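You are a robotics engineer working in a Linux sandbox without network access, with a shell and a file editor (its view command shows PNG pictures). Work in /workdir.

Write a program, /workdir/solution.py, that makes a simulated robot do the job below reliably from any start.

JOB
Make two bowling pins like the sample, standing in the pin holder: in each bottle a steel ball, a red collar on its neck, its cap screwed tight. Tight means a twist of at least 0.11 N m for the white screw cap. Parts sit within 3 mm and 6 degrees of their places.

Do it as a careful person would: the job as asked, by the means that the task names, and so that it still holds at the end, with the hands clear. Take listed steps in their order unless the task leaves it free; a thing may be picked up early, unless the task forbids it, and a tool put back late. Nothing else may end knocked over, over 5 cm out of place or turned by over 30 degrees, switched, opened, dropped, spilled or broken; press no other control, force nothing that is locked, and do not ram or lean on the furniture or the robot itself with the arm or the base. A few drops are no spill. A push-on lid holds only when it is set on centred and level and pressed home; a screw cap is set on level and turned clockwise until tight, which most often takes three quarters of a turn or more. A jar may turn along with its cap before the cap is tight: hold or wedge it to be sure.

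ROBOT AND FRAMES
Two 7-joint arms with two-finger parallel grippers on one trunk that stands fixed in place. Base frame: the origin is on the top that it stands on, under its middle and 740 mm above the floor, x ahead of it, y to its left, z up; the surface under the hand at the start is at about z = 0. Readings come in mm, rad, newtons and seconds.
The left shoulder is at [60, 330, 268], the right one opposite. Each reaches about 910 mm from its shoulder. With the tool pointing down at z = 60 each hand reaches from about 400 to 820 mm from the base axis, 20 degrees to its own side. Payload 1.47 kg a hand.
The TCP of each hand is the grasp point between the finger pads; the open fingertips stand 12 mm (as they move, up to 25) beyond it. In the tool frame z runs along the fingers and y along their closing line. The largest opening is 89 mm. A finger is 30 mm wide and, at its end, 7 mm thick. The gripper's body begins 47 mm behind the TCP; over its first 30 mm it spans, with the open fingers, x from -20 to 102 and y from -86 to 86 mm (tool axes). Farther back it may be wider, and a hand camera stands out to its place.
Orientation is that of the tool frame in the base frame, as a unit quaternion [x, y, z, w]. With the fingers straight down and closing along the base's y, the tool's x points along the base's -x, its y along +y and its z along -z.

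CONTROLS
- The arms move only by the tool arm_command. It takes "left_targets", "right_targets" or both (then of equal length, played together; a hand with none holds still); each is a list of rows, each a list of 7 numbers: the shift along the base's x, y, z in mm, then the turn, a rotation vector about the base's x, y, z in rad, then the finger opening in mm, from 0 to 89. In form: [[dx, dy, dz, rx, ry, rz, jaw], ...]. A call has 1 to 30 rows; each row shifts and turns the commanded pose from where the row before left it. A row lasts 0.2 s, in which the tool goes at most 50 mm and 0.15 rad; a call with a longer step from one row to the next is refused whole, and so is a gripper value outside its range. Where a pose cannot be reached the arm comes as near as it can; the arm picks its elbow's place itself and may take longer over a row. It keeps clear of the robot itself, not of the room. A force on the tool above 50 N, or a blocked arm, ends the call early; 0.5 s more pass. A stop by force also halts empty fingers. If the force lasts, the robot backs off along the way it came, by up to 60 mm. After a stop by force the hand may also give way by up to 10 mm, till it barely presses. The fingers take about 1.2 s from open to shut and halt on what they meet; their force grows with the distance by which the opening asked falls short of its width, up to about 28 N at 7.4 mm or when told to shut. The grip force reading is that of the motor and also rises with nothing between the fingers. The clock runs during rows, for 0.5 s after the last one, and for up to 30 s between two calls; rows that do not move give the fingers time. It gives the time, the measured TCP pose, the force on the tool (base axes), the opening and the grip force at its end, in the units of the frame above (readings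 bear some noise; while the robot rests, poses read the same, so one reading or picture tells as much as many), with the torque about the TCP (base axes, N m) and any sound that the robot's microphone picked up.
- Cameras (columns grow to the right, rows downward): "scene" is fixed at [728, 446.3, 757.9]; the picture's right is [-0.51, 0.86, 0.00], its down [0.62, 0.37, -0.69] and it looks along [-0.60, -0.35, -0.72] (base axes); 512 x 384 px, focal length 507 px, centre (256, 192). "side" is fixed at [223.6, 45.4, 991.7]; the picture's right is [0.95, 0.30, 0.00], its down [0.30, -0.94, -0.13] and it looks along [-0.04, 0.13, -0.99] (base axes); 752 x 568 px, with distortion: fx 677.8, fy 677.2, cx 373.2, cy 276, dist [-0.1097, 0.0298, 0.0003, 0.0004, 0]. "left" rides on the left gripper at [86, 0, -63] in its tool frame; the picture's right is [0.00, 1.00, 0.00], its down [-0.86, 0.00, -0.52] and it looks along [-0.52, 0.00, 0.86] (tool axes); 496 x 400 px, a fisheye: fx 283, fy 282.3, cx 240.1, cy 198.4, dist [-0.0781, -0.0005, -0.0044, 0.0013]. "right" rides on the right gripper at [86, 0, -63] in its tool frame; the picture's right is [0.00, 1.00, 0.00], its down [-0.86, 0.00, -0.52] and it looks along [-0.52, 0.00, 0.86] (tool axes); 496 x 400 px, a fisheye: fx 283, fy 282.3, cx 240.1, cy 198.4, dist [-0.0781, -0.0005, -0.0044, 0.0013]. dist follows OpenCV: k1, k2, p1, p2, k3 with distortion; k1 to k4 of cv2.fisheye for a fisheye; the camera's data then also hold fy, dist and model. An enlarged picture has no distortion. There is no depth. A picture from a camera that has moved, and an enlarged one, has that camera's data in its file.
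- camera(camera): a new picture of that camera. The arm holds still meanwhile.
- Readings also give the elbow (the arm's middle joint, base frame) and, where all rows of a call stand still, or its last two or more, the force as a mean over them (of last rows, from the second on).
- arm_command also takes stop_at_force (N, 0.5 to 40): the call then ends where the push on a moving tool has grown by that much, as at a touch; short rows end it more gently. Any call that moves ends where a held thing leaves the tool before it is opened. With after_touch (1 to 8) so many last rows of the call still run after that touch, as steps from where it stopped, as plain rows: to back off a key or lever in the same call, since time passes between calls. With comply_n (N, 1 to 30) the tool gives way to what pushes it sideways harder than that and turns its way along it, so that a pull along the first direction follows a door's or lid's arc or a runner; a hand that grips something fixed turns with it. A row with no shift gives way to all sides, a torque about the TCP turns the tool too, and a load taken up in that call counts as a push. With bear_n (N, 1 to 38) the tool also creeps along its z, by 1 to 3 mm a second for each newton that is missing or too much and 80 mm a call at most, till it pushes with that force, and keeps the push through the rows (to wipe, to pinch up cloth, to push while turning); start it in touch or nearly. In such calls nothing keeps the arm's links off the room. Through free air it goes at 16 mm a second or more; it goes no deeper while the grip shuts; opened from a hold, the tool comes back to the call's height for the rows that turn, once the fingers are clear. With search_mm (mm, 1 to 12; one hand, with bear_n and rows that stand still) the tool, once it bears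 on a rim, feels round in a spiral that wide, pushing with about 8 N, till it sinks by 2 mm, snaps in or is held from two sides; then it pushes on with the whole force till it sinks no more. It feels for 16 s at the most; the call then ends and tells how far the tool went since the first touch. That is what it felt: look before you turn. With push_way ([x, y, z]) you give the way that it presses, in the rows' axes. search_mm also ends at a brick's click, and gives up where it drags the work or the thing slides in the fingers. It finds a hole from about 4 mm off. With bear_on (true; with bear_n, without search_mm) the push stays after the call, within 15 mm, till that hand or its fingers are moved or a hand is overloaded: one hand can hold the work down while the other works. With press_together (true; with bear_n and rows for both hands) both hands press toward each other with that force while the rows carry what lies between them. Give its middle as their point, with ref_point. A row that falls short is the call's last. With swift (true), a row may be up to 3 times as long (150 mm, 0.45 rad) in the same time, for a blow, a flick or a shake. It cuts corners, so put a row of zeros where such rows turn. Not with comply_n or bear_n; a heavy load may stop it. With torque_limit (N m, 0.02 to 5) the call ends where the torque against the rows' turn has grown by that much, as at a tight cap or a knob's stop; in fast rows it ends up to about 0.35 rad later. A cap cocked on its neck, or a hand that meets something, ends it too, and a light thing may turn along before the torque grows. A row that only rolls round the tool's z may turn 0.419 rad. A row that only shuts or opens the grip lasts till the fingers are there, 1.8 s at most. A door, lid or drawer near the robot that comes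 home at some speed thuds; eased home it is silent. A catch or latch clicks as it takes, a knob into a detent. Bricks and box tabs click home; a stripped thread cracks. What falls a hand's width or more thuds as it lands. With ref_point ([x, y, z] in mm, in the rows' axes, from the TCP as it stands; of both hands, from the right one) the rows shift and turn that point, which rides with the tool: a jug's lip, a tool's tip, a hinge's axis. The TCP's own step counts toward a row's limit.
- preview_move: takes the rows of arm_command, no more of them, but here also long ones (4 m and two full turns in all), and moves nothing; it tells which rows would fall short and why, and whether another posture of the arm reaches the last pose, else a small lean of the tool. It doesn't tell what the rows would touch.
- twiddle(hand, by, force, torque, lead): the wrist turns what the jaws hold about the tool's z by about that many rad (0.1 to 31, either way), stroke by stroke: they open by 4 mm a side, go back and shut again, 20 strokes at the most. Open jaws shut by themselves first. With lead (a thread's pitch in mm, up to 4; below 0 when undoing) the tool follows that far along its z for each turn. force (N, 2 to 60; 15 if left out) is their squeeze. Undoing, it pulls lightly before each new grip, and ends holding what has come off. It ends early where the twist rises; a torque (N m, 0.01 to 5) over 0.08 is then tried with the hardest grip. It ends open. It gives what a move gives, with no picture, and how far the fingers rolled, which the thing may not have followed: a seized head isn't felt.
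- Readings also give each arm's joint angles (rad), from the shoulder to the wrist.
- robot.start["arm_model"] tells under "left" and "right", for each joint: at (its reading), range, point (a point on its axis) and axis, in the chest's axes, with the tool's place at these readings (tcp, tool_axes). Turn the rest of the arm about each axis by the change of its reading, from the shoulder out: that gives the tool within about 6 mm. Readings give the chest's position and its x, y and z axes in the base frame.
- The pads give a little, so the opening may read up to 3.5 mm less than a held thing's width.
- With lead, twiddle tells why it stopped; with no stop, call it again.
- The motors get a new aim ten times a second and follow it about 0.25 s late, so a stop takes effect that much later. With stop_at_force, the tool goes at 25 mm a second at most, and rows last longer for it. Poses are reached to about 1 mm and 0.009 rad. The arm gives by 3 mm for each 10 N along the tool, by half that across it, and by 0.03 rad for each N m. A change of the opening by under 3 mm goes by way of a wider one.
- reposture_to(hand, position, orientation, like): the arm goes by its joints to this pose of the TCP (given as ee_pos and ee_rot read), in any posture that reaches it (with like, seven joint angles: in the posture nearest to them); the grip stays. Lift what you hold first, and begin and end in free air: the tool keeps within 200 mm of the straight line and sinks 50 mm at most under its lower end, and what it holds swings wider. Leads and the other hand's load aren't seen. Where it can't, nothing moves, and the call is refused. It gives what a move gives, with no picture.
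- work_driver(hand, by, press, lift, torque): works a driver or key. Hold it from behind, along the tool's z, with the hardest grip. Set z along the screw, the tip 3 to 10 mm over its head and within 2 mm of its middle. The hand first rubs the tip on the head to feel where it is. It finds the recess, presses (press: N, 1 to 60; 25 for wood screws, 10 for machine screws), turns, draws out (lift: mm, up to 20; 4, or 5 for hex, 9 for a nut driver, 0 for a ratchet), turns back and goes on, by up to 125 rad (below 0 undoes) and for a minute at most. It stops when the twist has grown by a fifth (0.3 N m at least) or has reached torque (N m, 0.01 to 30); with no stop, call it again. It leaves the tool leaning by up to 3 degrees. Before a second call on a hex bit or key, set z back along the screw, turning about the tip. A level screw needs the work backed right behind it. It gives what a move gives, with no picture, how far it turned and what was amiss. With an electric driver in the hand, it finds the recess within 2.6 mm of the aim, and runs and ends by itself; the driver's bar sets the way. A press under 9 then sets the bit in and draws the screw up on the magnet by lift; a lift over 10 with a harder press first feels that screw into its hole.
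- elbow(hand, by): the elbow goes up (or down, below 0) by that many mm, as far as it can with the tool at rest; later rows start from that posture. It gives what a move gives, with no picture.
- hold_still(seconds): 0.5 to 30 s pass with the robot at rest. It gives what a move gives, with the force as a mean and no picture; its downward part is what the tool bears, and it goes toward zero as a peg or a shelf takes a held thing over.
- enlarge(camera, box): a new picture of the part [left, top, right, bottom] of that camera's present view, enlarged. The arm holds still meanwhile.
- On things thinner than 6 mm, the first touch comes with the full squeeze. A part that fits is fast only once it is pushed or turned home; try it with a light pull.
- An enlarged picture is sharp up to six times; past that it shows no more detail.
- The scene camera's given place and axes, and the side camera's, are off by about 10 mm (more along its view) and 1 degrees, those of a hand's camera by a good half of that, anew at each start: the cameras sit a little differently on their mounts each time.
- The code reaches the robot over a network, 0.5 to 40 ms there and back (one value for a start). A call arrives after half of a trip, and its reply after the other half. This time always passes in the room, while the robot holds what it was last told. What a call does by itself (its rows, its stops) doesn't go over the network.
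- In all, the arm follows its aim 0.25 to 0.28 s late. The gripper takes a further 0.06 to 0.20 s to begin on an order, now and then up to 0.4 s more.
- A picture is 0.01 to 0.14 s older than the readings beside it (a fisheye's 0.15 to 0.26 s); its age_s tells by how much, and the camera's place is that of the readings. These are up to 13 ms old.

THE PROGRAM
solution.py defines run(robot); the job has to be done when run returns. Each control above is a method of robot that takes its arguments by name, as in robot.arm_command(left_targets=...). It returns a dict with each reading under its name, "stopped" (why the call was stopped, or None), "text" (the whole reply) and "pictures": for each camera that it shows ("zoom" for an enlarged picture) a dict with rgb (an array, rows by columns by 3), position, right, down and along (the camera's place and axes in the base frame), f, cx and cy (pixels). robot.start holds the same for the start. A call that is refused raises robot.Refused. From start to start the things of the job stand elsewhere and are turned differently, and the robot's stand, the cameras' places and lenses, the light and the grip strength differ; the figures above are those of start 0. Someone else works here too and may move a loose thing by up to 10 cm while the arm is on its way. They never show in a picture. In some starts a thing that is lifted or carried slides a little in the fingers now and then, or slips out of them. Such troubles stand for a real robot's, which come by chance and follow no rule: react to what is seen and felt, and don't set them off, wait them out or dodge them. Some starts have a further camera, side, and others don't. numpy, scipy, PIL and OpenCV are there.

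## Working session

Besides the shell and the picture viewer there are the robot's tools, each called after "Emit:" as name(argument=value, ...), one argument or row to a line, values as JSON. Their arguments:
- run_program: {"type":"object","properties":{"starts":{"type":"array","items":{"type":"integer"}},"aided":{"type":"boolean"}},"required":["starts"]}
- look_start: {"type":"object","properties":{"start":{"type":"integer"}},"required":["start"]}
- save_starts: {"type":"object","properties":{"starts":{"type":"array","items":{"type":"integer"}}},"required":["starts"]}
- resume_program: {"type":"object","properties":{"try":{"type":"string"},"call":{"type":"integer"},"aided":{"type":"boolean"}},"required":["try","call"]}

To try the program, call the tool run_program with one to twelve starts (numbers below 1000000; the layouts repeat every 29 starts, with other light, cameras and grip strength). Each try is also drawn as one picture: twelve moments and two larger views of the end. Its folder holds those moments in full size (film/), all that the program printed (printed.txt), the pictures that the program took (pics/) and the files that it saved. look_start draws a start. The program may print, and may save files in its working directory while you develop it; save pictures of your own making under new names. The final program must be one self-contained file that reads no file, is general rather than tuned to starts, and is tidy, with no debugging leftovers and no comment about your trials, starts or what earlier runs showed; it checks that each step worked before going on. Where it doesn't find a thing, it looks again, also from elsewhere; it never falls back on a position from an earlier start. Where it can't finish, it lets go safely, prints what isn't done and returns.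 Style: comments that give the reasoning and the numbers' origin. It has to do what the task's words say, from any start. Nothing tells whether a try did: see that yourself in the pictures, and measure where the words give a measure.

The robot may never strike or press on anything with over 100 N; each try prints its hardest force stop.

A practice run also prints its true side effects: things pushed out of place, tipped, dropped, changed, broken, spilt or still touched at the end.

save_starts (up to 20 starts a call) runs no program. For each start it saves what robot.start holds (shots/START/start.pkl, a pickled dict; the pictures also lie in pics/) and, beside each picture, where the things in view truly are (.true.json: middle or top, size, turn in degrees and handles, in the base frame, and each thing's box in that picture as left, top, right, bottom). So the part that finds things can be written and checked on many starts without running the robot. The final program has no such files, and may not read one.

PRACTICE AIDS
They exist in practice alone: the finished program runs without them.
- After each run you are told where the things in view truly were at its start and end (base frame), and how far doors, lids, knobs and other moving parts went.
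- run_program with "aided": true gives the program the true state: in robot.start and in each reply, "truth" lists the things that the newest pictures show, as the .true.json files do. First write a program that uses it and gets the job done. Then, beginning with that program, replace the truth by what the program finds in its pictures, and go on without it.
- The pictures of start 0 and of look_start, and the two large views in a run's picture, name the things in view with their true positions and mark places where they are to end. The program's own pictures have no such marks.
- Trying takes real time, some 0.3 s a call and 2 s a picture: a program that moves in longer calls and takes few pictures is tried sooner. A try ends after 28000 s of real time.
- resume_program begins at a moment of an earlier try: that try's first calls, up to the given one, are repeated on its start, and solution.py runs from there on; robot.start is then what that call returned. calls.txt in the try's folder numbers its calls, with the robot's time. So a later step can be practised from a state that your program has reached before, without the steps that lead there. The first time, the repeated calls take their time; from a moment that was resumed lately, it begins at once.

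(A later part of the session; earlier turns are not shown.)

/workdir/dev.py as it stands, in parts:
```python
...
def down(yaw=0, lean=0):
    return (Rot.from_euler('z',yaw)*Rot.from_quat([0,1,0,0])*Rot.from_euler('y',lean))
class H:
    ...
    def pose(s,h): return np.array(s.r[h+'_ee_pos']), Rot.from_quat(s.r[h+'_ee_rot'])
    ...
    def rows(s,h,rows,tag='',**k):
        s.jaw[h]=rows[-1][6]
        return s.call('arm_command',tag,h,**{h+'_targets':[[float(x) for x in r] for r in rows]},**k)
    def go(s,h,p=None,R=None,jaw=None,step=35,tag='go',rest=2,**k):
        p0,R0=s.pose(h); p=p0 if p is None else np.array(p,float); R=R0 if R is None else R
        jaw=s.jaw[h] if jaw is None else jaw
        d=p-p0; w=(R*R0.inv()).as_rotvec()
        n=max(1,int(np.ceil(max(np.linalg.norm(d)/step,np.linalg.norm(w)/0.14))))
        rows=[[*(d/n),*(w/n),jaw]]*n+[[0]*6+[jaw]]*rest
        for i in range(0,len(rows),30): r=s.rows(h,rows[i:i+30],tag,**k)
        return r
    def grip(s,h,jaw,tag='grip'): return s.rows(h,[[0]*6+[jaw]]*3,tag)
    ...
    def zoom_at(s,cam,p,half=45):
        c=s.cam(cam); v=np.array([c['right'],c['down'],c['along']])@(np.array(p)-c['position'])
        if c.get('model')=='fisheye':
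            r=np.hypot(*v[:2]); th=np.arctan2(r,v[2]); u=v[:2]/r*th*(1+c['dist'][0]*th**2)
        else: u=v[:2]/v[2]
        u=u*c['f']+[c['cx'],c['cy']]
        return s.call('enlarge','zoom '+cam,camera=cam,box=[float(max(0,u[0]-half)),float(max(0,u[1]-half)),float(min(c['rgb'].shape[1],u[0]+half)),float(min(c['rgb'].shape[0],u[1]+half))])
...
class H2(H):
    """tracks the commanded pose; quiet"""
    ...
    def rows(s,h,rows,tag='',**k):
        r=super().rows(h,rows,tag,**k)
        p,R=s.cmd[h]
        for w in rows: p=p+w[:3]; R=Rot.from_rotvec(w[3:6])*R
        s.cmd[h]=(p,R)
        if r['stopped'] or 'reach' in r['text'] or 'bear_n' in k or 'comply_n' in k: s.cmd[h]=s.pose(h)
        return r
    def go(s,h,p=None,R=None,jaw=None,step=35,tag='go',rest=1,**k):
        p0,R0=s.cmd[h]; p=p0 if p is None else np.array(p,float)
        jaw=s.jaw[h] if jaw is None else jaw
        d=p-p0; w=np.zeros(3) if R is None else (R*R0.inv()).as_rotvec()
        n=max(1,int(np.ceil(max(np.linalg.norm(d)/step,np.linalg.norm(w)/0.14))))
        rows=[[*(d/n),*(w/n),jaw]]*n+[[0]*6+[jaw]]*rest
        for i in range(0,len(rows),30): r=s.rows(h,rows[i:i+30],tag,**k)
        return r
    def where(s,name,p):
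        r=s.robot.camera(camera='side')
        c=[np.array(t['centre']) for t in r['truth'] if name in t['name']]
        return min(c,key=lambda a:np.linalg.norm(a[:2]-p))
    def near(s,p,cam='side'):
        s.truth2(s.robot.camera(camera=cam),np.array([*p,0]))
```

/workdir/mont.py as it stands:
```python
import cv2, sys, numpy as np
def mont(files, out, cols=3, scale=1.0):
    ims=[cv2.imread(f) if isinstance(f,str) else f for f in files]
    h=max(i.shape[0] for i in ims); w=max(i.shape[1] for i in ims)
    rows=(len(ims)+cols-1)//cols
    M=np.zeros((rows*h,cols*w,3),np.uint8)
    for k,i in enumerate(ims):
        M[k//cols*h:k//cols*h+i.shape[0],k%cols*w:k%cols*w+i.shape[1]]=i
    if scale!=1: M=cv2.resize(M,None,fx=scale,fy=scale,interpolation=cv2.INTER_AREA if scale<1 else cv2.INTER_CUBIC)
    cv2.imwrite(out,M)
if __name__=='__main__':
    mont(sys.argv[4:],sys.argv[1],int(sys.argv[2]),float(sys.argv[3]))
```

```bash
cd /workdir; cat > solution.py <<'EOF'
import sys; sys.path.insert(0,'/workdir')
from dev import *
def T(s,name,p,cam='side'):
    r=s.robot.camera(camera=cam)
    c=[t for t in r['truth'] if name in t['name']]
    return min(c,key=lambda a:np.linalg.norm(np.array(a['centre'][:2])-p)) if c else None
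def run(robot):
    s=H2(robot); R='right'; L='left'; D=down(0.3); X,Y=220,150; Z=[0,0,0,0,0,0]
    s.jaw[R]=0
    print(robot.start['text'][:600])
    print(T(s,'bottle',[X,Y],R)); print(T(s,'collar',[X,Y],R)); print(T(s,'holder',[X,Y],R))
    b=np.array(T(s,'bottle',[X,Y],R)['centre'],float)
    c=np.array(T(s,'collar',[X,Y],R)['centre'],float)
    off=c-s.pose(R)[0]; print('off',off)
    goal=np.array([b[0]-off[0],b[1]-off[1],151])
    s.go(R,goal,tag='!goal')
    s.rows(R,[Z+[0]]*5,'!bear',bear_n=4,search_mm=4); s.near([X,Y],R); s.zoom_at(R,[X,Y,110],70)
    s.grip(R,50); s.go(R,[X,Y,170]); s.near([X,Y],R); s.zoom_at(R,[X,Y,110],60); s.zoom_at('scene',[X,Y,110],30)
EOF
```

```text
(no output)
```

Emit:
resume_program(
  try="010_start25",
  call=41,
  aided=true,
)

```text
start 25: the program ran to its end; ended at 70 s after 17 calls; force stops 0; side effects: none; picture: runs/011_start25/film.png
truly, at the start (base frame, mm): empty white bottle middle [399.0, -32.0, 56.0], turned -49.0 degrees; steel ball middle [377.0, 277.0, 8.0], turned -126.0 degrees; red collar middle [113.0, 230.0, 5.0], turned 71.0 degrees; empty white bottle middle [136.0, -44.0, 56.0], turned 14.0 degrees; steel ball middle [395.0, 76.0, 8.0], turned -104.0 degrees; red collar middle [344.0, 99.0, 11.0], turned -97.0 degrees; white screw cap middle [256.0, 278.0, 16.0], turned -14.0 degrees; white screw cap middle [149.0, 85.0, 13.0], turned 60.0 degrees; red t-shirt middle [298.0, 530.0, 22.0]; pin work board middle [260.0, 110.0, 73.0], turned 90.0 degrees; pin holder middle [220.0, 110.0, 15.0], turned 90.0 degrees
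truly, at the end (base frame, mm): empty white bottle middle [220.0, 148.0, 68.0], turned -42.0 degrees; steel ball middle [377.0, 277.0, 8.0], turned -126.0 degrees; red collar middle [113.0, 230.0, 5.0], turned 71.0 degrees; empty white bottle middle [136.0, -44.0, 56.0], turned 14.0 degrees; steel ball middle [220.0, 148.0, 24.0], turned -117.0 degrees; red collar middle [219.0, 149.0, 101.0], turned -92.0 degrees; white screw cap middle [256.0, 278.0, 16.0], turned -14.0 degrees; white screw cap middle [149.0, 85.0, 13.0], turned 60.0 degrees; pin holder middle [220.0, 105.0, 15.0], turned 90.0 degrees; pin work board middle [260.0, 110.0, 73.0], turned 90.0 degrees; red t-shirt middle [298.0, 530.0, 22.0]; folded t-shirt middle [39.0, 500.0, 31.0], turned 91.0 degrees; folded t-shirt middle [39.0, 508.0, 10.0], turned 89.0 degrees
t: 44.9
left_ee_pos: [420.8, 483.2, 274.5]
left_ee_rot: [0.0, 1.0, 0.0, 0.0]
left_force: [1.0, 0.5, 0.2]
left_ft_torque: [0.01, 0.0, 0.02]
left_gripper_width: 88.7
left_gripper_force: 0.0
left_joint angles: [-0.735, -0.3, 0.297, 2.201, 0.093, 1.23, 2.66]
left_elbow: [42.4, 295.6, 564.8]
right_ee_pos: [223.0, 152.3, 152.2]
right_ee_rot: [-0.149, 0.989, 0.001, 0.001]
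right_force: [-0.2, -0.5, -0.9]
right_ft_torque: [-0.01, 0.0, 0.02]
right_gripper_width: 36.0
right_gripper_force: 27.9
right_joint angles: [0.88, 0.227, 0.386, 2.005, -0.106, 0.927, -2.121]
right_elbow: [116.2, -227.2, 540.2]
right
{'name': 'empty white bottle', 'centre': [220.0, 148.0, 68.0], 'size': [40.0, 38.0, 112.0], 'yaw': -56.0, 'tilt': 0, 'foot_top_z': [12.0, 124.0]}
{'name': 'red collar', 'centre': [223.0, 152.0, 132.0], 'size': [37.0, 35.0, 10.0], 'yaw': -97.0, 'tilt': 0, 'foot_top_z': [127.0, 137.0]}
{'name': 'pin holder', 'centre': [220.0, 104.0, 15.0], 'size': [160.0, 70.0, 18.0], 'yaw': 90.0, 'tilt': 0, 'foot_top_z': [6.0, 24.0]}
off [  0.   -0.3 -20.2]
[!goal] t=46.1 p=[219.8, 148.5, 151.4] F=[0.0, -0.7, 1.0] T=[0.02, 0.01, -0.01] w=36.0 q7=-2.119 []
[!bear] t=66.9 p=[219.0, 149.3, 121.0] F=[0.16, -0.3, 3.34] T=[0.05, -0.05, 0.03] w=35.8 q7=-2.089 ['the right tool went since the first touch: [-0.9, 0.5, -0.4]']
   T empty white bottle [220.0, 148.0, 68.0] yaw -42.0 tilt 0 [12.0, 124.0] {}
   T steel ball [220.0, 148.0, 23.0] yaw -117.0 tilt 60 [11.0, 36.0] {}
   T red collar [219.0, 149.0, 101.0] yaw -93.0 tilt 1 [96.0, 106.0] {}
   T empty white bottle [220.0, 148.0, 68.0] yaw -42.0 tilt 0 [12.0, 124.0] {}
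   T steel ball [220.0, 148.0, 24.0] yaw -117.0 tilt 60 [11.0, 36.0] {}
   T red collar [219.0, 149.0, 101.0] yaw -92.0 tilt 0 [96.0, 106.0] {}
```

```bash
cd /workdir; ls runs/011*/pics; python3 mont.py v/a.png 3 1 $(ls runs/011*/pics/*zoom*.png); cat runs/011*/calls.txt | tail -20
```

```text
050_right.json
050_right.png
051_right.json
051_right.png
052_right.json
052_right.png
053_right.json
053_right.png
054_right.json
054_right.png
058_right.json
058_right.png
059_right.json
059_right.png
060_zoom.json
060_zoom.png
063_right.json
063_right.png
064_right.json
064_right.png
065_zoom.json
065_zoom.png
066_scene.json
066_scene.png
067_zoom.json
067_zoom.png
39 43.9 s camera
40 44.0 s enlarge
41 44.9 s arm_command
42 45.0 s camera
43 45.0 s camera
44 45.1 s camera
45 45.1 s camera
46 45.1 s camera
47 46.1 s arm_command
48 66.9 s arm_command
49 66.9 s camera
50 66.9 s camera
51 67.0 s enlarge
52 69.0 s arm_command
53 70.1 s arm_command
54 70.2 s camera
55 70.2 s camera
56 70.2 s enlarge
57 70.3 s camera
58 70.3 s enlarge
```

View /workdir/v/a.png

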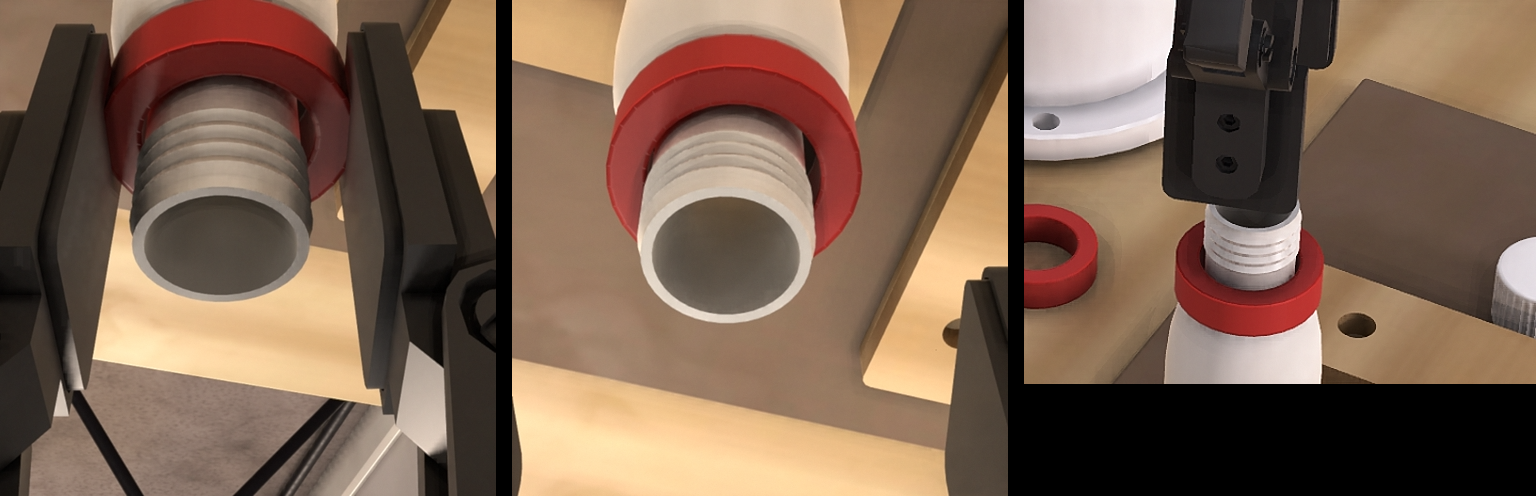

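```bash
cd /workdir; cat >> dev.py <<'EOF'
def T(s,name,p,cam='side'):
    r=s.robot.camera(camera=cam)
    c=[t for t in r['truth'] if name in t['name']]
    return min(c,key=lambda a:np.linalg.norm(np.array(a['centre'][:2])-p)) if c else None
def short(s,p,cam,names=('bottle','cap','holder','collar')):
    r=s.robot.camera(camera=cam); o=[]
    for t in r['truth']:
        if any(n in t['name'] for n in names) and np.hypot(*(np.array(t['centre'][:2])-p))<50: o.append(f"{t['name'].split()[-1]}{[int(x) for x in t['centre']]} y{t['yaw']:.0f} t{t['tilt']}"+''.join(f' {k}={v}' for k,v in t.items() if k not in('name','centre','size','yaw','tilt','foot_top_z','box')))
    print('    ',' | '.join(o))
EOF
cat > solution.py <<'EOF'
import sys; sys.path.insert(0,'/workdir')
from dev import *
def run(robot):
    s=H2(robot); R='right'; L='left'; D=down(1.3); X,Y=220,148; Z=[0,0,0,0,0,0]
    s.jaw[R]=50
    def pick(name,p,z,jaw,zc):
        s.go(R,[*p,180],D,jaw=jaw); s.go(R,[*p,z+45]); c=s.where(name,p)
        if np.linalg.norm(c[:2]-p)>2: print('moved',c); z+=c[2]-zc; s.go(R,[*p,180]); p=c[:2]; s.go(R,[*p,180])
        s.go(R,[*p,z],step=20,tag='!at '+name); s.grip(R,0,'!grip'); s.go(R,[*p,180]); s.go(R,[X,Y,180])
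    pick('cap',[256,278],35,50,16)
    b=np.array(T(s,'bottle',[X,Y],R)['centre'],float)
    c=np.array(T(s,'cap',[X,Y],R)['centre'],float)
    off=c-s.pose(R)[0]; print('off',off,b)
    goal=np.array([b[0]-off[0],b[1]-off[1],158])
    s.go(R,goal,tag='!goal'); s.zoom_at(R,[X,Y,130],70)
    s.rows(R,[Z+[0]]*10,'!bear',bear_n=4); short(s,[X,Y],R); s.zoom_at(R,[X,Y,120],70)
    for i in range(8):
        r=s.rows(R,[[0,0,0,0,0,-0.2,0]]*3,'!turn',bear_n=5,torque_limit=0.15); short(s,[X,Y],R)
        if r['stopped']: break
    s.zoom_at(R,[X,Y,120],70)
EOF
```

```text
(no output)
```

Emit:
resume_program(
  try="011_start25",
  call=58,
  aided=true,
)

```text
start 25: the program ran to its end; ended at 98 s after 36 calls; force stops 0; side effects: pin lid1 is still touched; picture: runs/012_start25/film.png
truly, at the start (base frame, mm): empty white bottle middle [399.0, -32.0, 56.0], turned -49.0 degrees; steel ball middle [377.0, 277.0, 8.0], turned -126.0 degrees; red collar middle [113.0, 230.0, 5.0], turned 71.0 degrees; empty white bottle middle [136.0, -44.0, 56.0], turned 14.0 degrees; steel ball middle [395.0, 76.0, 8.0], turned -104.0 degrees; red collar middle [344.0, 99.0, 11.0], turned -97.0 degrees; white screw cap middle [256.0, 278.0, 16.0], turned -14.0 degrees; white screw cap middle [149.0, 85.0, 13.0], turned 60.0 degrees; red t-shirt middle [298.0, 530.0, 22.0]; pin work board middle [260.0, 110.0, 73.0], turned 90.0 degrees; pin holder middle [220.0, 110.0, 15.0], turned 90.0 degrees
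truly, at the end (base frame, mm): empty white bottle middle [232.0, 152.0, 70.0], turned -69.0 degrees; steel ball middle [377.0, 277.0, 8.0], turned -126.0 degrees; red collar middle [113.0, 230.0, 5.0], turned 71.0 degrees; empty white bottle middle [136.0, -44.0, 56.0], turned 14.0 degrees; red collar middle [241.0, 155.0, 102.0], turned -118.0 degrees; white screw cap middle [223.0, 149.0, 135.0], turned 74.0 degrees; white screw cap middle [148.0, 85.0, 13.0], turned 60.0 degrees; pin holder middle [220.0, 105.0, 15.0], turned 90.0 degrees; pin work board middle [260.0, 110.0, 73.0], turned 90.0 degrees; red t-shirt middle [298.0, 530.0, 22.0]; folded t-shirt middle [39.0, 500.0, 31.0], turned 91.0 degrees; folded t-shirt middle [39.0, 508.0, 10.0], turned 89.0 degrees
moved [321. 297.  16.]
[!at cap] t=79.2 p=[323.4, 299.9, 34.3] F=[-0.6, -1.2, -0.1] T=[-0.02, -0.01, 0.01] w=49.6 q7=-3.004 []
[!grip] t=80.9 p=[323.5, 299.9, 34.3] F=[0.05, 0.03, 0.23] T=[0.01, -0.02, 0.02] w=30.8 q7=-3.004 []
off [  0.1   0.3 -19.1] [220. 148.  68.]
[!goal] t=85.7 p=[223.0, 147.6, 156.4] F=[-0.1, 0.3, 0.0] T=[0.0, 0.04, -0.02] w=30.8 q7=-2.991 []
[!bear] t=88.3 p=[223.1, 147.8, 152.4] F=[-0.05, -0.26, 2.98] T=[-0.03, 0.04, -0.01] w=30.8 q7=-2.986 []
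     bottle[220, 148, 68] y-42 t0 | collar[219, 149, 101] y-92 t0 | cap[223, 149, 133] y-11 t0 | holder[220, 105, 15] y90 t0
[!turn] t=89.6 p=[222.6, 147.8, 152.7] F=[0.3, -0.8, 4.8] T=[0.01, 0.05, 0.03] w=30.8 q7=-2.414 []
     bottle[218, 149, 68] y-45 t2 | collar[217, 151, 101] y-95 t2 | cap[224, 148, 134] y-45 t1 | holder[220, 105, 15] y90 t0
[!turn] t=90.8 p=[223.6, 147.8, 152.9] F=[0.4, -1.1, 4.3] T=[-0.03, 0.05, -0.04] w=30.8 q7=-1.843 []
     bottle[218, 151, 69] y-47 t4 | collar[216, 153, 102] y-97 t4 | cap[224, 148, 134] y-79 t1 | holder[220, 105, 15] y90 t0
[!turn] t=92.0 p=[223.0, 148.6, 153.4] F=[0.4, -1.2, 5.0] T=[0.0, 0.08, 0.02] w=30.8 q7=-1.274 []
     bottle[218, 154, 69] y-49 t8 | collar[216, 159, 102] y-100 t8 | cap[224, 148, 134] y-113 t2 | holder[220, 105, 15] y90 t0
[!turn] t=93.2 p=[222.9, 148.8, 153.9] F=[-0.8, 0.1, 4.8] T=[0.05, 0.04, -0.03] w=30.8 q7=-0.693 []
     bottle[220, 156, 70] y-54 t10 | collar[219, 163, 102] y-105 t10 | cap[223, 148, 135] y-148 t2 | holder[220, 105, 15] y90 t0
[!turn] t=94.5 p=[223.4, 148.7, 154.3] F=[-1.1, 0.5, 5.2] T=[0.09, 0.03, 0.01] w=30.8 q7=-0.105 []
     bottle[223, 158, 70] y-59 t13 | collar[225, 165, 102] y-110 t13 | cap[223, 148, 135] y178 t2 | holder[220, 105, 15] y90 t0
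[!turn] t=95.7 p=[223.4, 148.3, 154.5] F=[-0.1, -0.4, 4.8] T=[0.08, 0.01, -0.01] w=30.8 q7=0.482 []
     bottle[227, 157, 70] y-62 t14 | collar[231, 164, 102] y-112 t14 | cap[223, 148, 136] y143 t2 | holder[220, 105, 15] y90 t0
[!turn] t=96.9 p=[223.9, 148.3, 154.5] F=[-0.2, 0.5, 4.3] T=[0.03, -0.02, 0.01] w=30.8 q7=1.072 []
     bottle[230, 155, 70] y-65 t15 | collar[237, 161, 102] y-114 t15 | cap[223, 148, 135] y109 t2 | holder[220, 105, 15] y90 t0
[!turn] t=98.1 p=[223.9, 148.2, 154.3] F=[0.1, 0.7, 5.3] T=[0.03, -0.05, -0.01] w=30.8 q7=1.669 []
     bottle[232, 152, 70] y-69 t16 | collar[241, 155, 102] y-118 t16 | cap[223, 149, 135] y74 t2 | holder[220, 105, 15] y90 t0
```

```bash
cd /workdir; sed -n 58,78p runs/012*/calls.txt | tr '\n' ';'; cat >> dev.py <<'EOF'
def settle(s,h,goal,tol=0.4,n=8):
    errs=[]; goal=np.array(goal,float)
    for i in range(n):
        b=np.mean(errs,0) if errs else 0
        s.go(h,goal-b); e=s.pose(h)[0]-s.cmd[h][0]; errs.append(e); d=s.pose(h)[0]-goal
        print('   settle',d,e)
        if np.hypot(*d[:2])<tol: break
EOF
cat > solution.py <<'EOF'
import sys; sys.path.insert(0,'/workdir')
from dev import *
def run(robot):
    s=H2(robot); R='right'; L='left'; D=down(1.3); X,Y=220,148; Z=[0,0,0,0,0,0]
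    s.jaw[R]=0
    settle(s,R,[219.7,147.9,157])
    s.rows(R,[Z+[0]]*10,'!bear',bear_n=4); short(s,[X,Y],R); s.zoom_at(R,[X,Y,120],70)
    for i in range(10):
        r=s.rows(R,[[0,0,0,0,0,-0.19,0]]*3,'!turn',bear_n=5,torque_limit=0.15); short(s,[X,Y],R)
        if r['stopped']: break
    s.zoom_at(R,[X,Y,120],70)
EOF
```

```text
58 70.3 s enlarge;59 72.8 s arm_command;60 74.1 s arm_command;61 74.1 s camera;62 75.5 s arm_command;63 76.8 s arm_command;64 79.2 s arm_command;65 80.9 s arm_command;66 82.7 s arm_command;67 84.6 s arm_command;68 84.7 s camera;69 84.7 s camera;70 85.7 s arm_command;71 85.7 s camera;72 85.7 s enlarge;73 88.3 s arm_command;74 88.3 s camera;75 88.4 s camera;76 88.4 s enlarge;77 89.6 s arm_command;78 89.6 s camera;
```

Emit:
resume_program(
  try="012_start25",
  call=67,
  aided=true,
)

```text
start 25: the program ran to its end; ended at 107 s after 34 calls; force stops 0; side effects: pin lid1 is still touched; picture: runs/013_start25/film.png
truly, at the start (base frame, mm): empty white bottle middle [399.0, -32.0, 56.0], turned -49.0 degrees; steel ball middle [377.0, 277.0, 8.0], turned -126.0 degrees; red collar middle [113.0, 230.0, 5.0], turned 71.0 degrees; empty white bottle middle [136.0, -44.0, 56.0], turned 14.0 degrees; steel ball middle [395.0, 76.0, 8.0], turned -104.0 degrees; red collar middle [344.0, 99.0, 11.0], turned -97.0 degrees; white screw cap middle [256.0, 278.0, 16.0], turned -14.0 degrees; white screw cap middle [149.0, 85.0, 13.0], turned 60.0 degrees; red t-shirt middle [298.0, 530.0, 22.0]; pin work board middle [260.0, 110.0, 73.0], turned 90.0 degrees; pin holder middle [220.0, 110.0, 15.0], turned 90.0 degrees
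truly, at the end (base frame, mm): empty white bottle middle [216.0, 148.0, 69.0], turned -125.0 degrees; steel ball middle [377.0, 277.0, 8.0], turned -126.0 degrees; red collar middle [113.0, 230.0, 5.0], turned 71.0 degrees; empty white bottle middle [136.0, -44.0, 56.0], turned 14.0 degrees; red collar middle [215.0, 150.0, 102.0], turned -175.0 degrees; white screw cap middle [220.0, 151.0, 134.0], turned 37.0 degrees; white screw cap middle [148.0, 85.0, 13.0], turned 60.0 degrees; pin holder middle [220.0, 105.0, 15.0], turned 90.0 degrees; pin work board middle [260.0, 110.0, 73.0], turned 90.0 degrees; red t-shirt middle [298.0, 530.0, 22.0]; folded t-shirt middle [39.0, 500.0, 31.0], turned 91.0 degrees; folded t-shirt middle [39.0, 508.0, 10.0], turned 89.0 degrees
5 -0.82]
[!bear] t=94.6 p=[219.4, 149.2, 152.2] F=[0.17, -0.31, 2.52] T=[-0.07, -0.01, 0.02] w=30.4 q7=-2.974 []
     bottle[220, 148, 68] y-42 t0 | collar[219, 149, 101] y-92 t0 | cap[220, 150, 133] y4 t0 | holder[220, 105, 15] y90 t0
[!turn] t=95.9 p=[219.5, 149.5, 152.4] F=[1.0, -0.9, 5.0] T=[-0.05, 0.04, 0.02] w=30.4 q7=-2.435 []
     bottle[218, 149, 68] y-45 t2 | collar[216, 150, 101] y-95 t2 | cap[220, 150, 133] y-29 t0 | holder[220, 105, 15] y90 t0
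[!turn] t=97.1 p=[219.7, 149.6, 152.7] F=[-0.1, -1.0, 5.7] T=[-0.03, 0.06, 0.02] w=30.4 q7=-1.895 []
     bottle[216, 150, 69] y-48 t5 | collar[214, 153, 102] y-99 t5 | cap[220, 150, 134] y-61 t0 | holder[220, 105, 15] y90 t0
[!turn] t=98.3 p=[219.8, 149.8, 153.1] F=[0.2, 0.0, 5.4] T=[0.0, 0.05, 0.0] w=30.4 q7=-1.349 []
     bottle[217, 153, 69] y-56 t7 | collar[214, 157, 102] y-107 t7 | cap[221, 149, 134] y-94 t1 | holder[220, 105, 15] y90 t0
[!turn] t=99.5 p=[219.9, 149.4, 153.2] F=[-0.6, -0.1, 5.0] T=[0.02, -0.01, -0.01] w=30.4 q7=-0.798 []
     bottle[219, 154, 69] y-75 t8 | collar[218, 159, 102] y-126 t8 | cap[220, 149, 135] y-127 t1 | holder[220, 105, 15] y90 t0
[!turn] t=100.9 p=[219.6, 149.8, 152.8] F=[-0.5, -0.7, 3.8] T=[0.01, -0.04, 0.0] w=30.4 q7=-0.239 []
     bottle[221, 153, 69] y-91 t7 | collar[222, 158, 102] y-141 t7 | cap[220, 149, 134] y-159 t1 | holder[220, 105, 15] y90 t0
[!turn] t=102.0 p=[219.5, 149.9, 152.6] F=[-0.7, -0.7, 4.4] T=[0.02, 0.0, -0.01] w=30.4 q7=0.316 []
     bottle[223, 152, 69] y-107 t5 | collar[225, 155, 102] y-158 t5 | cap[219, 149, 134] y168 t1 | holder[220, 105, 15] y90 t0
[!turn] t=103.2 p=[219.2, 149.1, 152.0] F=[-0.8, -0.6, 2.6] T=[-0.02, -0.02, 0.02] w=30.4 q7=0.871 []
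     bottle[222, 149, 68] y-112 t2 | collar[223, 150, 101] y-162 t2 | cap[218, 149, 133] y135 t0 | holder[220, 105, 15] y90 t0
[!turn] t=104.5 p=[220.2, 150.2, 152.1] F=[0.7, -0.5, 4.7] T=[-0.09, -0.01, 0.03] w=30.4 q7=1.435 []
     bottle[220, 148, 68] y-113 t1 | collar[220, 149, 101] y-164 t1 | cap[219, 150, 133] y102 t1 | holder[220, 105, 15] y90 t0
[!turn] t=105.7 p=[219.8, 149.4, 152.2] F=[1.1, -0.7, 4.2] T=[-0.03, 0.01, -0.01] w=30.4 q7=1.99 []
     bottle[217, 148, 68] y-124 t2 | collar[217, 148, 101] y-174 t2 | cap[219, 150, 134] y70 t0 | holder[220, 105, 15] y90 t0
[!turn] t=106.9 p=[220.0, 150.1, 152.4] F=[1.4, 0.1, 6.4] T=[-0.1, 0.01, 0.02] w=30.4 q7=2.553 []
     bottle[216, 148, 69] y-125 t4 | collar[215, 150, 102] y-175 t4 | cap[220, 151, 134] y37 t1 | holder[220, 105, 15] y90 t0
```

```bash
cd /workdir; head -12 runs/013*/printed.txt | cut -c1-200; python3 mont.py v/a.png 3 1 $(ls runs/013*/pics/*zoom*.png | tail -2) $(ls runs/012*/pics/*zoom*.png | tail -3|head -1)
```

```text
   settle [ 0.5 -1.  -1.3] [ 0.5 -1.  -1.3]
   settle [-0.8  0.6  0. ] [-0.3 -0.4 -1.3]
   settle [ 0.3  1.3 -0.3] [ 0.4  0.6 -1.6]
   settle [ 0.3  1.2 -0.2] [ 0.5   0.93 -1.6 ]
   settle [ 0.8  0.5 -0.1] [ 1.08  0.53 -1.55]
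   settle [-0.7  0.7 -0.3] [-0.26  0.83 -1.77]
   settle [0.5 1.4 0.7] [ 0.82  1.65 -0.82]
   settle [-0.6  0.7  0.6] [-0.21  1.15 -0.82]
[!bear] t=94.6 p=[219.4, 149.2, 152.2] F=[0.17, -0.31, 2.52] T=[-0.07, -0.01, 0.02] w=30.4 q7=-2.974 []
     bottle[220, 148, 68] y-42 t0 | collar[219, 149, 101] y-92 t0 | cap[220, 150, 133] y4 t0 | holder[220, 105, 15] y90 t0
[!turn] t=95.9 p=[219.5, 149.5, 152.4] F=[1.0, -0.9, 5.0] T=[-0.05, 0.04, 0.02] w=30.4 q7=-2.435 []
     bottle[218, 149, 68] y-45 t2 | collar[216, 150, 101] y-95 t2 | cap[220, 150, 133] y-29 t0 | holder[220, 105, 15] y90 t0
```

View /workdir/v/a.png

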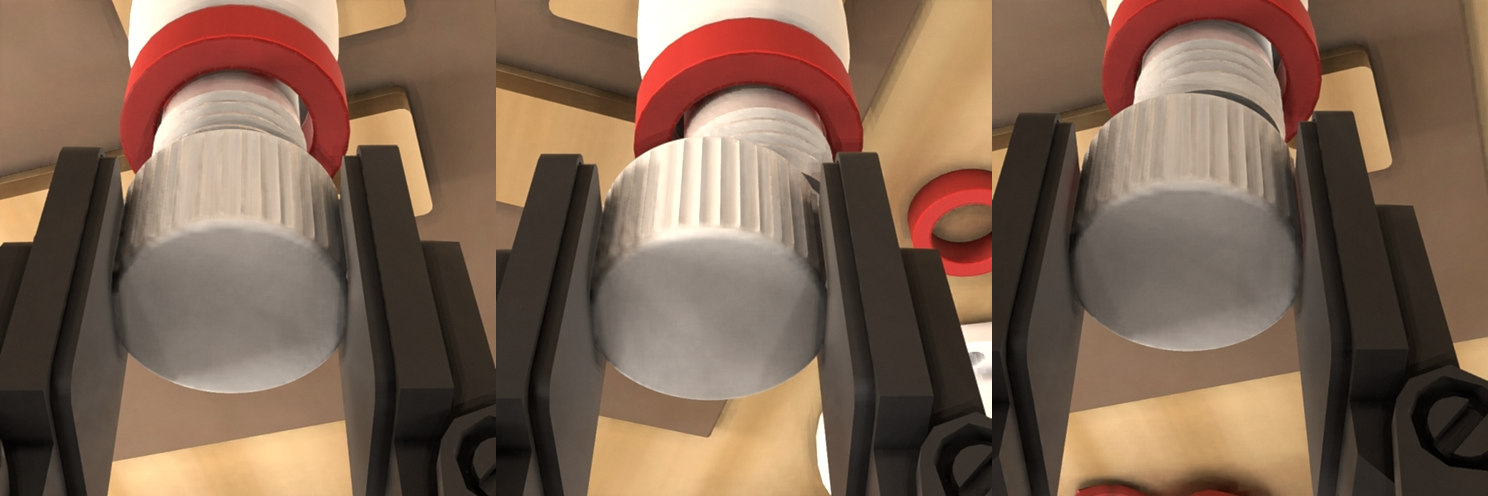

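```bash
cd /workdir; cat > solution.py <<'EOF'
import sys; sys.path.insert(0,'/workdir')
from dev import *
def run(robot):
    s=H2(robot); R='right'; L='left'; D=down(1.3); X,Y=220,148; Z=[0,0,0,0,0,0]
    s.jaw[R]=0
    rng=np.random.default_rng(0)
    for i in range(16):
        g=np.array([219.5,147.5,156])+[*rng.normal(0,0.5,2),0]
        s.go(R,g); p0=s.pose(R)[0]
        r=s.rows(R,[Z+[0]]*8,'',bear_n=2); p1=s.pose(R)[0]
        print(p0,p1,r['right_mean force'],end=''); short(s,[X,Y],R,('bottle','cap'))
        s.go(R,[*p1[:2],158])
EOF
```

```text
(no output)
```

Emit:
resume_program(
  try="012_start25",
  call=67,
  aided=true,
)

```text
start 25: the program ran to its end; ended at 150 s after 64 calls; force stops 0; side effects: pin lid1 is still touched; picture: runs/014_start25/film.png
truly, at the start (base frame, mm): empty white bottle middle [399.0, -32.0, 56.0], turned -49.0 degrees; steel ball middle [377.0, 277.0, 8.0], turned -126.0 degrees; red collar middle [113.0, 230.0, 5.0], turned 71.0 degrees; empty white bottle middle [136.0, -44.0, 56.0], turned 14.0 degrees; steel ball middle [395.0, 76.0, 8.0], turned -104.0 degrees; red collar middle [344.0, 99.0, 11.0], turned -97.0 degrees; white screw cap middle [256.0, 278.0, 16.0], turned -14.0 degrees; white screw cap middle [149.0, 85.0, 13.0], turned 60.0 degrees; red t-shirt middle [298.0, 530.0, 22.0]; pin work board middle [260.0, 110.0, 73.0], turned 90.0 degrees; pin holder middle [220.0, 110.0, 15.0], turned 90.0 degrees
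truly, at the end (base frame, mm): empty white bottle middle [220.0, 148.0, 68.0], turned -42.0 degrees; steel ball middle [377.0, 277.0, 8.0], turned -126.0 degrees; red collar middle [113.0, 230.0, 5.0], turned 71.0 degrees; empty white bottle middle [136.0, -44.0, 56.0], turned 14.0 degrees; red collar middle [219.0, 148.0, 101.0], turned -93.0 degrees; white screw cap middle [219.0, 147.0, 140.0], turned -4.0 degrees; white screw cap middle [148.0, 85.0, 13.0], turned 60.0 degrees; pin holder middle [220.0, 105.0, 15.0], turned 90.0 degrees; pin work board middle [260.0, 110.0, 73.0], turned 90.0 degrees; red t-shirt middle [298.0, 530.0, 22.0]; folded t-shirt middle [39.0, 500.0, 31.0], turned 91.0 degrees; folded t-shirt middle [39.0, 508.0, 10.0], turned 89.0 degrees
[220.1 146.9 154.7] [219.9 146.9 147.7] [0.06, 0.08, -0.07]     bottle[220, 148, 68] y-42 t0 | cap[220, 148, 129] y-11 t0
[220.  146.7 155.8] [220.1 147.1 149.4] [-0.28, -0.13, -0.17]     bottle[220, 148, 68] y-42 t0 | cap[220, 148, 130] y-11 t0
[221.  147.4 154.6] [220.3 147.5 148.7] [0.08, 0.04, 0.1]     bottle[220, 148, 68] y-42 t0 | cap[221, 148, 130] y-11 t0
[220.1 147.1 155.8] [220.7 147.9 149.2] [0.03, 0.05, -0.12]     bottle[220, 148, 68] y-42 t0 | cap[221, 149, 130] y-11 t0
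[218.6 146.7 155.2] [218.9 146.8 147.8] [-0.1, 0.25, 0.1]     bottle[220, 148, 68] y-42 t0 | cap[219, 148, 129] y-4 t0
[220.2 146.6 156.8] [220.6 146.7 150.3] [0.22, -0.18, -0.18]     bottle[220, 148, 68] y-42 t0 | cap[221, 147, 131] y-4 t0
[217.4 147.5 155. ] [217.4 148.1 152.1] [0.29, 0.03, 1.22]     bottle[220, 148, 68] y-42 t0 | cap[218, 149, 133] y-4 t0
[218.2 146.6 155.2] [218.4 146.3 148.7] [-0.01, -0.25, 0.09]     bottle[220, 148, 68] y-42 t0 | cap[219, 147, 130] y-4 t0
[219.1 146.9 156.3] [219.3 147.  149.6] [-0.07, -0.19, 0.03]     bottle[220, 148, 68] y-42 t0 | cap[219, 148, 131] y-4 t0
[218.7 147.4 156.9] [218.9 148.3 149.8] [0.06, 0.03, 0.02]     bottle[220, 148, 68] y-42 t0 | cap[219, 149, 131] y-4 t0
[219.6 147.8 157. ] [220.  147.4 150. ] [0.09, 0.01, -0.11]     bottle[220, 148, 68] y-42 t0 | cap[220, 148, 131] y-4 t0
[218.7 147.9 155.1] [219.2 147.7 148. ] [-0.09, 0.06, -0.04]     bottle[220, 148, 68] y-42 t0 | cap[219, 149, 129] y-4 t0
[219.9 147.  157.1] [220.2 146.7 150.7] [-0.09, 0.3, -0.14]     bottle[220, 148, 68] y-42 t0 | cap[220, 148, 132] y-4 t0
[219.3 147.5 155.3] [219.3 147.  148.8] [0.14, -0.06, 0.04]     bottle[220, 148, 68] y-42 t0 | cap[220, 148, 130] y-4 t0
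[219.  147.3 155.4] [219.  147.5 148.1] [0.08, -0.04, 0.07]     bottle[220, 148, 68] y-42 t0 | cap[219, 148, 129] y-4 t0
[218.7 146.8 157.6] [218.5 146.8 150.9] [0.25, 0.15, -0.15]     bottle[220, 148, 68] y-42 t0 | cap[219, 148, 132] y-4 t0
```

```bash
cd /workdir; cat > solution.py <<'EOF'
import sys; sys.path.insert(0,'/workdir')
from dev import *
def run(robot):
    s=H2(robot); R='right'; L='left'; D=down(1.3); X,Y=220,148; Z=[0,0,0,0,0,0]
    s.jaw[R]=0
    s.rows(R,[Z+[0]]*20,'!bear',bear_n=4); short(s,[X,Y],R); s.zoom_at(R,[X,Y,120],70)
    for i in range(14):
        r=s.rows(R,[[0,0,0,0,0,-0.14,0]]*3+[Z+[0]]*2,'!turn',bear_n=6,torque_limit=0.2); short(s,[X,Y],R,('bottle','cap'))
        if r['stopped']: break
    s.zoom_at(R,[X,Y,120],70)
    print(r['text'])
EOF
sed -n 68,72p runs/014*/calls.txt
```

```text
68 85.4 s arm_command
69 87.5 s arm_command
70 87.6 s camera
71 88.5 s arm_command
72 89.5 s arm_command
```

Emit:
resume_program(
  try="014_start25",
  call=69,
  aided=true,
)

```text
start 25: the program ran to its end; ended at 115 s after 34 calls; force stops 0; side effects: pin lid1 is still touched; picture: runs/015_start25/film.png
truly, at the start (base frame, mm): empty white bottle middle [399.0, -32.0, 56.0], turned -49.0 degrees; steel ball middle [377.0, 277.0, 8.0], turned -126.0 degrees; red collar middle [113.0, 230.0, 5.0], turned 71.0 degrees; empty white bottle middle [136.0, -44.0, 56.0], turned 14.0 degrees; steel ball middle [395.0, 76.0, 8.0], turned -104.0 degrees; red collar middle [344.0, 99.0, 11.0], turned -97.0 degrees; white screw cap middle [256.0, 278.0, 16.0], turned -14.0 degrees; white screw cap middle [149.0, 85.0, 13.0], turned 60.0 degrees; red t-shirt middle [298.0, 530.0, 22.0]; pin work board middle [260.0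, 110.0, 73.0], turned 90.0 degrees; pin holder middle [220.0, 110.0, 15.0], turned 90.0 degrees
truly, at the end (base frame, mm): empty white bottle middle [220.0, 149.0, 68.0], turned -70.0 degrees; steel ball middle [377.0, 277.0, 8.0], turned -126.0 degrees; red collar middle [113.0, 230.0, 5.0], turned 71.0 degrees; empty white bottle middle [136.0, -44.0, 56.0], turned 14.0 degrees; red collar middle [220.0, 149.0, 101.0], turned -120.0 degrees; white screw cap middle [220.0, 149.0, 119.0], turned 13.0 degrees; white screw cap middle [148.0, 85.0, 13.0], turned 60.0 degrees; pin holder middle [220.0, 105.0, 15.0], turned 90.0 degrees; pin work board middle [260.0, 110.0, 73.0], turned 90.0 degrees; red t-shirt middle [298.0, 530.0, 22.0]; folded t-shirt middle [39.0, 500.0, 31.0], turned 91.0 degrees; folded t-shirt middle [39.0, 508.0, 10.0], turned 89.0 degrees
!turn] t=100.2 p=[220.6, 147.7, 139.8] F=[0.34, 0.08, 5.68] T=[0.01, -0.05, 0.03] w=30.8 q7=-0.963 []
     bottle[221, 147, 68] y-54 t0 | cap[221, 147, 121] y-131 t0
[!turn] t=101.8 p=[220.9, 147.9, 139.5] F=[0.24, -0.19, 6.34] T=[-0.05, -0.02, 0.02] w=30.8 q7=-0.56 []
     bottle[221, 147, 68] y-56 t0 | cap[221, 147, 121] y-155 t0
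[!turn] t=103.4 p=[221.0, 147.9, 139.3] F=[0.24, -0.19, 5.48] T=[-0.09, 0.02, -0.04] w=30.8 q7=-0.155 []
     bottle[221, 147, 68] y-56 t0 | cap[221, 147, 121] y-179 t0
[!turn] t=105.0 p=[221.1, 147.7, 139.1] F=[0.77, -0.1, 5.93] T=[-0.02, -0.02, -0.02] w=30.8 q7=0.257 []
     bottle[221, 147, 68] y-59 t0 | cap[221, 147, 120] y156 t0
[!turn] t=106.5 p=[220.8, 148.6, 138.9] F=[0.53, -0.01, 5.59] T=[-0.03, -0.04, 0.0] w=30.8 q7=0.667 []
     bottle[220, 148, 68] y-63 t0 | cap[220, 148, 120] y133 t0
[!turn] t=108.1 p=[221.4, 148.2, 138.6] F=[-0.12, -0.37, 5.68] T=[-0.08, 0.01, 0.01] w=30.8 q7=1.073 []
     bottle[220, 148, 68] y-65 t0 | cap[220, 148, 120] y109 t1
[!turn] t=109.7 p=[220.7, 148.5, 138.7] F=[0.61, 0.02, 5.45] T=[-0.05, -0.05, 0.04] w=30.8 q7=1.494 []
     bottle[220, 149, 68] y-66 t0 | cap[220, 149, 120] y85 t0
[!turn] t=111.3 p=[220.8, 148.0, 138.5] F=[0.05, -0.69, 6.09] T=[-0.09, -0.01, 0.0] w=30.8 q7=1.899 []
     bottle[220, 149, 68] y-67 t0 | cap[220, 148, 120] y61 t0
[!turn] t=112.9 p=[220.4, 147.8, 138.3] F=[-0.42, -0.42, 5.9] T=[-0.04, 0.08, 0.0] w=30.8 q7=2.313 []
     bottle[220, 149, 68] y-68 t0 | cap[220, 149, 119] y37 t0
[!turn] t=114.5 p=[220.3, 147.9, 138.1] F=[0.05, -0.69, 5.68] T=[-0.09, 0.08, 0.0] w=30.8 q7=2.719 []
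     bottle[220, 149, 68] y-70 t0 | cap[220, 149, 119] y13 t0
t: 114.5
left_ee_pos: [420.7, 483.2, 274.5]
left_ee_rot: [0.0, 1.0, 0.0, 0.0]
left_force: [-0.2, -0.8, 0.2]
left_mean force: [0.3, -0.31, -0.3]
left_ft_torque: [-0.02, -0.01, 0.01]
left_gripper_width: 88.7
left_gripper_force: 0.1
left_joint angles: [-0.735, -0.3, 0.295, 2.201, 0.093, 1.23, 2.66]
left_elbow: [42.4, 295.6, 564.8]
right_ee_pos: [220.3, 147.9, 138.1]
right_ee_rot: [0.754, -0.657, -0.001, -0.003]
right_force: [0.4, -0.3, 6.1]
right_mean force: [0.05, -0.69, 5.68]
right_ft_torque: [-0.09, 0.08, 0.0]
right_gripper_width: 30.8
right_gripper_force: 28.4
right_joint angles: [1.068, 0.218, 0.188, 2.047, -0.054, 0.874, 2.719]
right_elbow: [105.5, -224.0, 544.1]
right joints allow a turn about the tool's z of: [0.349, -6.283]
chest position: [0.1, -0.1, 268.0]
chest axes: [[1.0, 0.0, 0.0], [0.0, 1.0, 0.0], [0.0, 0.0, 1.0]]
```

```bash
cd /workdir; head -10 runs/015*/printed.txt | cut -c1-200; tail -3 runs/015*/calls.txt; cat > solution.py <<'EOF'
import sys; sys.path.insert(0,'/workdir')
from dev import *
def run(robot):
    s=H2(robot); R='right'; L='left'; D=down(1.3); X,Y=220,148; Z=[0,0,0,0,0,0]
    s.jaw[R]=0
    s.grip(R,44); s.rows(R,[[0,0,0,0,0,0.41,44]]*13+[Z+[44]],'!back'); s.grip(R,0,'!grip');  short(s,[X,Y],R,('bottle','cap'))
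    for i in range(14):
        r=s.rows(R,[[0,0,0,0,0,-0.13,0]]*3+[Z+[0]]*2,'!turn',bear_n=6,torque_limit=0.2); short(s,[X,Y],R,('bottle','cap'))
        if r['stopped']: break
    s.zoom_at(R,[X,Y,120],70)
EOF
```

```text
[!bear] t=92.1 p=[220.1, 147.4, 141.0] F=[-0.1, -0.28, 3.19] T=[-0.03, 0.0, -0.05] w=30.8 q7=-2.964 []
     bottle[220, 148, 68] y-42 t0 | collar[220, 149, 101] y-92 t0 | cap[220, 148, 122] y-11 t0 | holder[220, 105, 15] y90 t0
[!turn] t=93.8 p=[220.3, 147.4, 140.8] F=[-0.49, -0.19, 5.45] T=[-0.06, 0.06, 0.01] w=30.8 q7=-2.567 []
     bottle[221, 148, 68] y-46 t0 | cap[221, 148, 122] y-35 t0
[!turn] t=95.3 p=[220.6, 147.9, 140.5] F=[0.07, -0.66, 5.99] T=[-0.1, 0.04, -0.01] w=30.8 q7=-2.175 []
     bottle[221, 149, 68] y-48 t0 | cap[221, 149, 121] y-59 t0
[!turn] t=96.9 p=[220.1, 148.2, 140.1] F=[-0.12, -0.25, 5.92] T=[-0.05, 0.02, -0.02] w=30.8 q7=-1.772 []
     bottle[221, 149, 68] y-49 t0 | cap[221, 148, 121] y-83 t0
[!turn] t=98.6 p=[220.1, 147.9, 140.0] F=[0.76, 0.34, 5.38] T=[-0.01, -0.1, 0.02] w=30.8 q7=-1.367 []
     bottle[221, 148, 68] y-51 t0 | cap[221, 148, 121] y-107 t0
101 114.5 s camera
102 114.6 s camera
103 114.6 s enlarge
```

Emit:
resume_program(
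  try="015_start25",
  call=101,
  aided=true,
)

```text
start 25: the program ran to its end; ended at 144 s after 34 calls; force stops 0; side effects: pin lid1 is still touched; picture: runs/016_start25/film.png
truly, at the start (base frame, mm): empty white bottle middle [399.0, -32.0, 56.0], turned -49.0 degrees; steel ball middle [377.0, 277.0, 8.0], turned -126.0 degrees; red collar middle [113.0, 230.0, 5.0], turned 71.0 degrees; empty white bottle middle [136.0, -44.0, 56.0], turned 14.0 degrees; steel ball middle [395.0, 76.0, 8.0], turned -104.0 degrees; red collar middle [344.0, 99.0, 11.0], turned -97.0 degrees; white screw cap middle [256.0, 278.0, 16.0], turned -14.0 degrees; white screw cap middle [149.0, 85.0, 13.0], turned 60.0 degrees; red t-shirt middle [298.0, 530.0, 22.0]; pin work board middle [260.0, 110.0, 73.0], turned 90.0 degrees; pin holder middle [220.0, 110.0, 15.0], turned 90.0 degrees
truly, at the end (base frame, mm): empty white bottle middle [220.0, 149.0, 68.0], turned -176.0 degrees; steel ball middle [377.0, 277.0, 8.0], turned -126.0 degrees; red collar middle [113.0, 230.0, 5.0], turned 71.0 degrees; empty white bottle middle [136.0, -44.0, 56.0], turned 14.0 degrees; red collar middle [220.0, 149.0, 101.0], turned 134.0 degrees; white screw cap middle [220.0, 149.0, 118.0], turned 60.0 degrees; white screw cap middle [148.0, 85.0, 13.0], turned 60.0 degrees; pin holder middle [220.0, 105.0, 15.0], turned 90.0 degrees; pin work board middle [260.0, 110.0, 73.0], turned 90.0 degrees; red t-shirt middle [298.0, 530.0, 22.0]; folded t-shirt middle [39.0, 500.0, 31.0], turned 91.0 degrees; folded t-shirt middle [39.0, 508.0, 10.0], turned 89.0 degrees
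16 []
[!grip] t=121.5 p=[220.1, 146.7, 134.0] F=[-0.16, 0.11, -0.09] T=[-0.03, 0.03, 0.02] w=30.9 q7=-2.414 []
     bottle[221, 149, 68] y-70 t1 | cap[222, 148, 120] y13 t1
[!turn] t=123.0 p=[219.6, 147.3, 133.4] F=[-0.96, -0.17, 5.26] T=[-0.12, 0.01, 0.0] w=30.9 q7=-2.049 []
     bottle[221, 149, 68] y-76 t1 | cap[222, 148, 119] y-10 t1
[!turn] t=124.7 p=[219.1, 147.7, 133.2] F=[-0.48, 0.5, 5.7] T=[0.02, 0.04, -0.03] w=30.9 q7=-1.674 []
     bottle[221, 148, 68] y-78 t1 | cap[221, 148, 119] y-32 t1
[!turn] t=126.3 p=[219.8, 147.6, 133.2] F=[-0.54, 0.83, 5.66] T=[0.09, 0.02, 0.03] w=30.9 q7=-1.309 []
     bottle[222, 148, 68] y-80 t1 | cap[222, 147, 119] y-55 t1
[!turn] t=127.8 p=[220.0, 148.2, 133.0] F=[-0.69, 0.75, 6.32] T=[-0.01, 0.08, 0.01] w=30.9 q7=-0.932 []
     bottle[222, 147, 68] y-83 t1 | cap[221, 147, 119] y-77 t1
[!turn] t=129.4 p=[220.2, 147.7, 132.9] F=[-0.33, 0.69, 6.27] T=[0.03, 0.08, -0.02] w=30.9 q7=-0.567 []
     bottle[221, 147, 68] y-84 t1 | cap[221, 146, 119] y-99 t1
[!turn] t=131.1 p=[220.8, 148.4, 132.4] F=[0.05, 0.79, 5.45] T=[-0.01, 0.06, 0.01] w=30.9 q7=-0.183 []
     bottle[221, 147, 68] y-85 t1 | cap[221, 147, 118] y-122 t1
[!turn] t=132.6 p=[220.9, 147.9, 132.3] F=[0.06, 0.82, 6.07] T=[0.07, 0.05, 0.02] w=30.9 q7=0.19 []
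     bottle[221, 147, 68] y-86 t1 | cap[220, 146, 118] y-144 t1
[!turn] t=134.2 p=[221.0, 147.9, 132.1] F=[0.38, 0.29, 5.51] T=[0.05, 0.03, -0.02] w=30.9 q7=0.574 []
     bottle[220, 147, 68] y-88 t1 | cap[220, 147, 118] y-167 t1
[!turn] t=135.8 p=[221.3, 147.3, 131.9] F=[0.63, 0.63, 5.83] T=[-0.03, 0.0, -0.01] w=30.9 q7=0.946 []
     bottle[220, 147, 68] y-89 t1 | cap[220, 147, 118] y171 t1
[!turn] t=137.4 p=[220.7, 147.3, 132.0] F=[0.49, -0.7, 6.01] T=[0.01, -0.02, -0.04] w=30.9 q7=1.333 []
     bottle[219, 147, 68] y-90 t1 | cap[219, 147, 118] y149 t1
[!turn] t=139.0 p=[221.0, 147.2, 131.9] F=[0.39, -0.6, 6.13] T=[-0.02, 0.0, 0.0] w=30.9 q7=1.712 []
     bottle[219, 148, 68] y-110 t0 | cap[219, 148, 118] y126 t0
[!turn] t=140.6 p=[220.4, 147.4, 132.0] F=[-0.14, -0.32, 5.55] T=[0.08, 0.04, -0.05] w=30.9 q7=2.093 []
     bottle[219, 149, 68] y-132 t0 | cap[219, 149, 118] y104 t0
[!turn] t=142.2 p=[220.7, 147.0, 131.9] F=[-0.24, -1.35, 6.95] T=[-0.06, 0.01, 0.04] w=30.9 q7=2.473 []
     bottle[220, 149, 68] y-154 t0 | cap[220, 149, 118] y82 t0
[!turn] t=143.8 p=[220.2, 147.1, 131.9] F=[-0.13, -0.13, 5.68] T=[0.04, -0.01, -0.02] w=30.9 q7=2.852 []
     bottle[220, 149, 68] y-176 t0 | cap[220, 149, 118] y60 t0
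```

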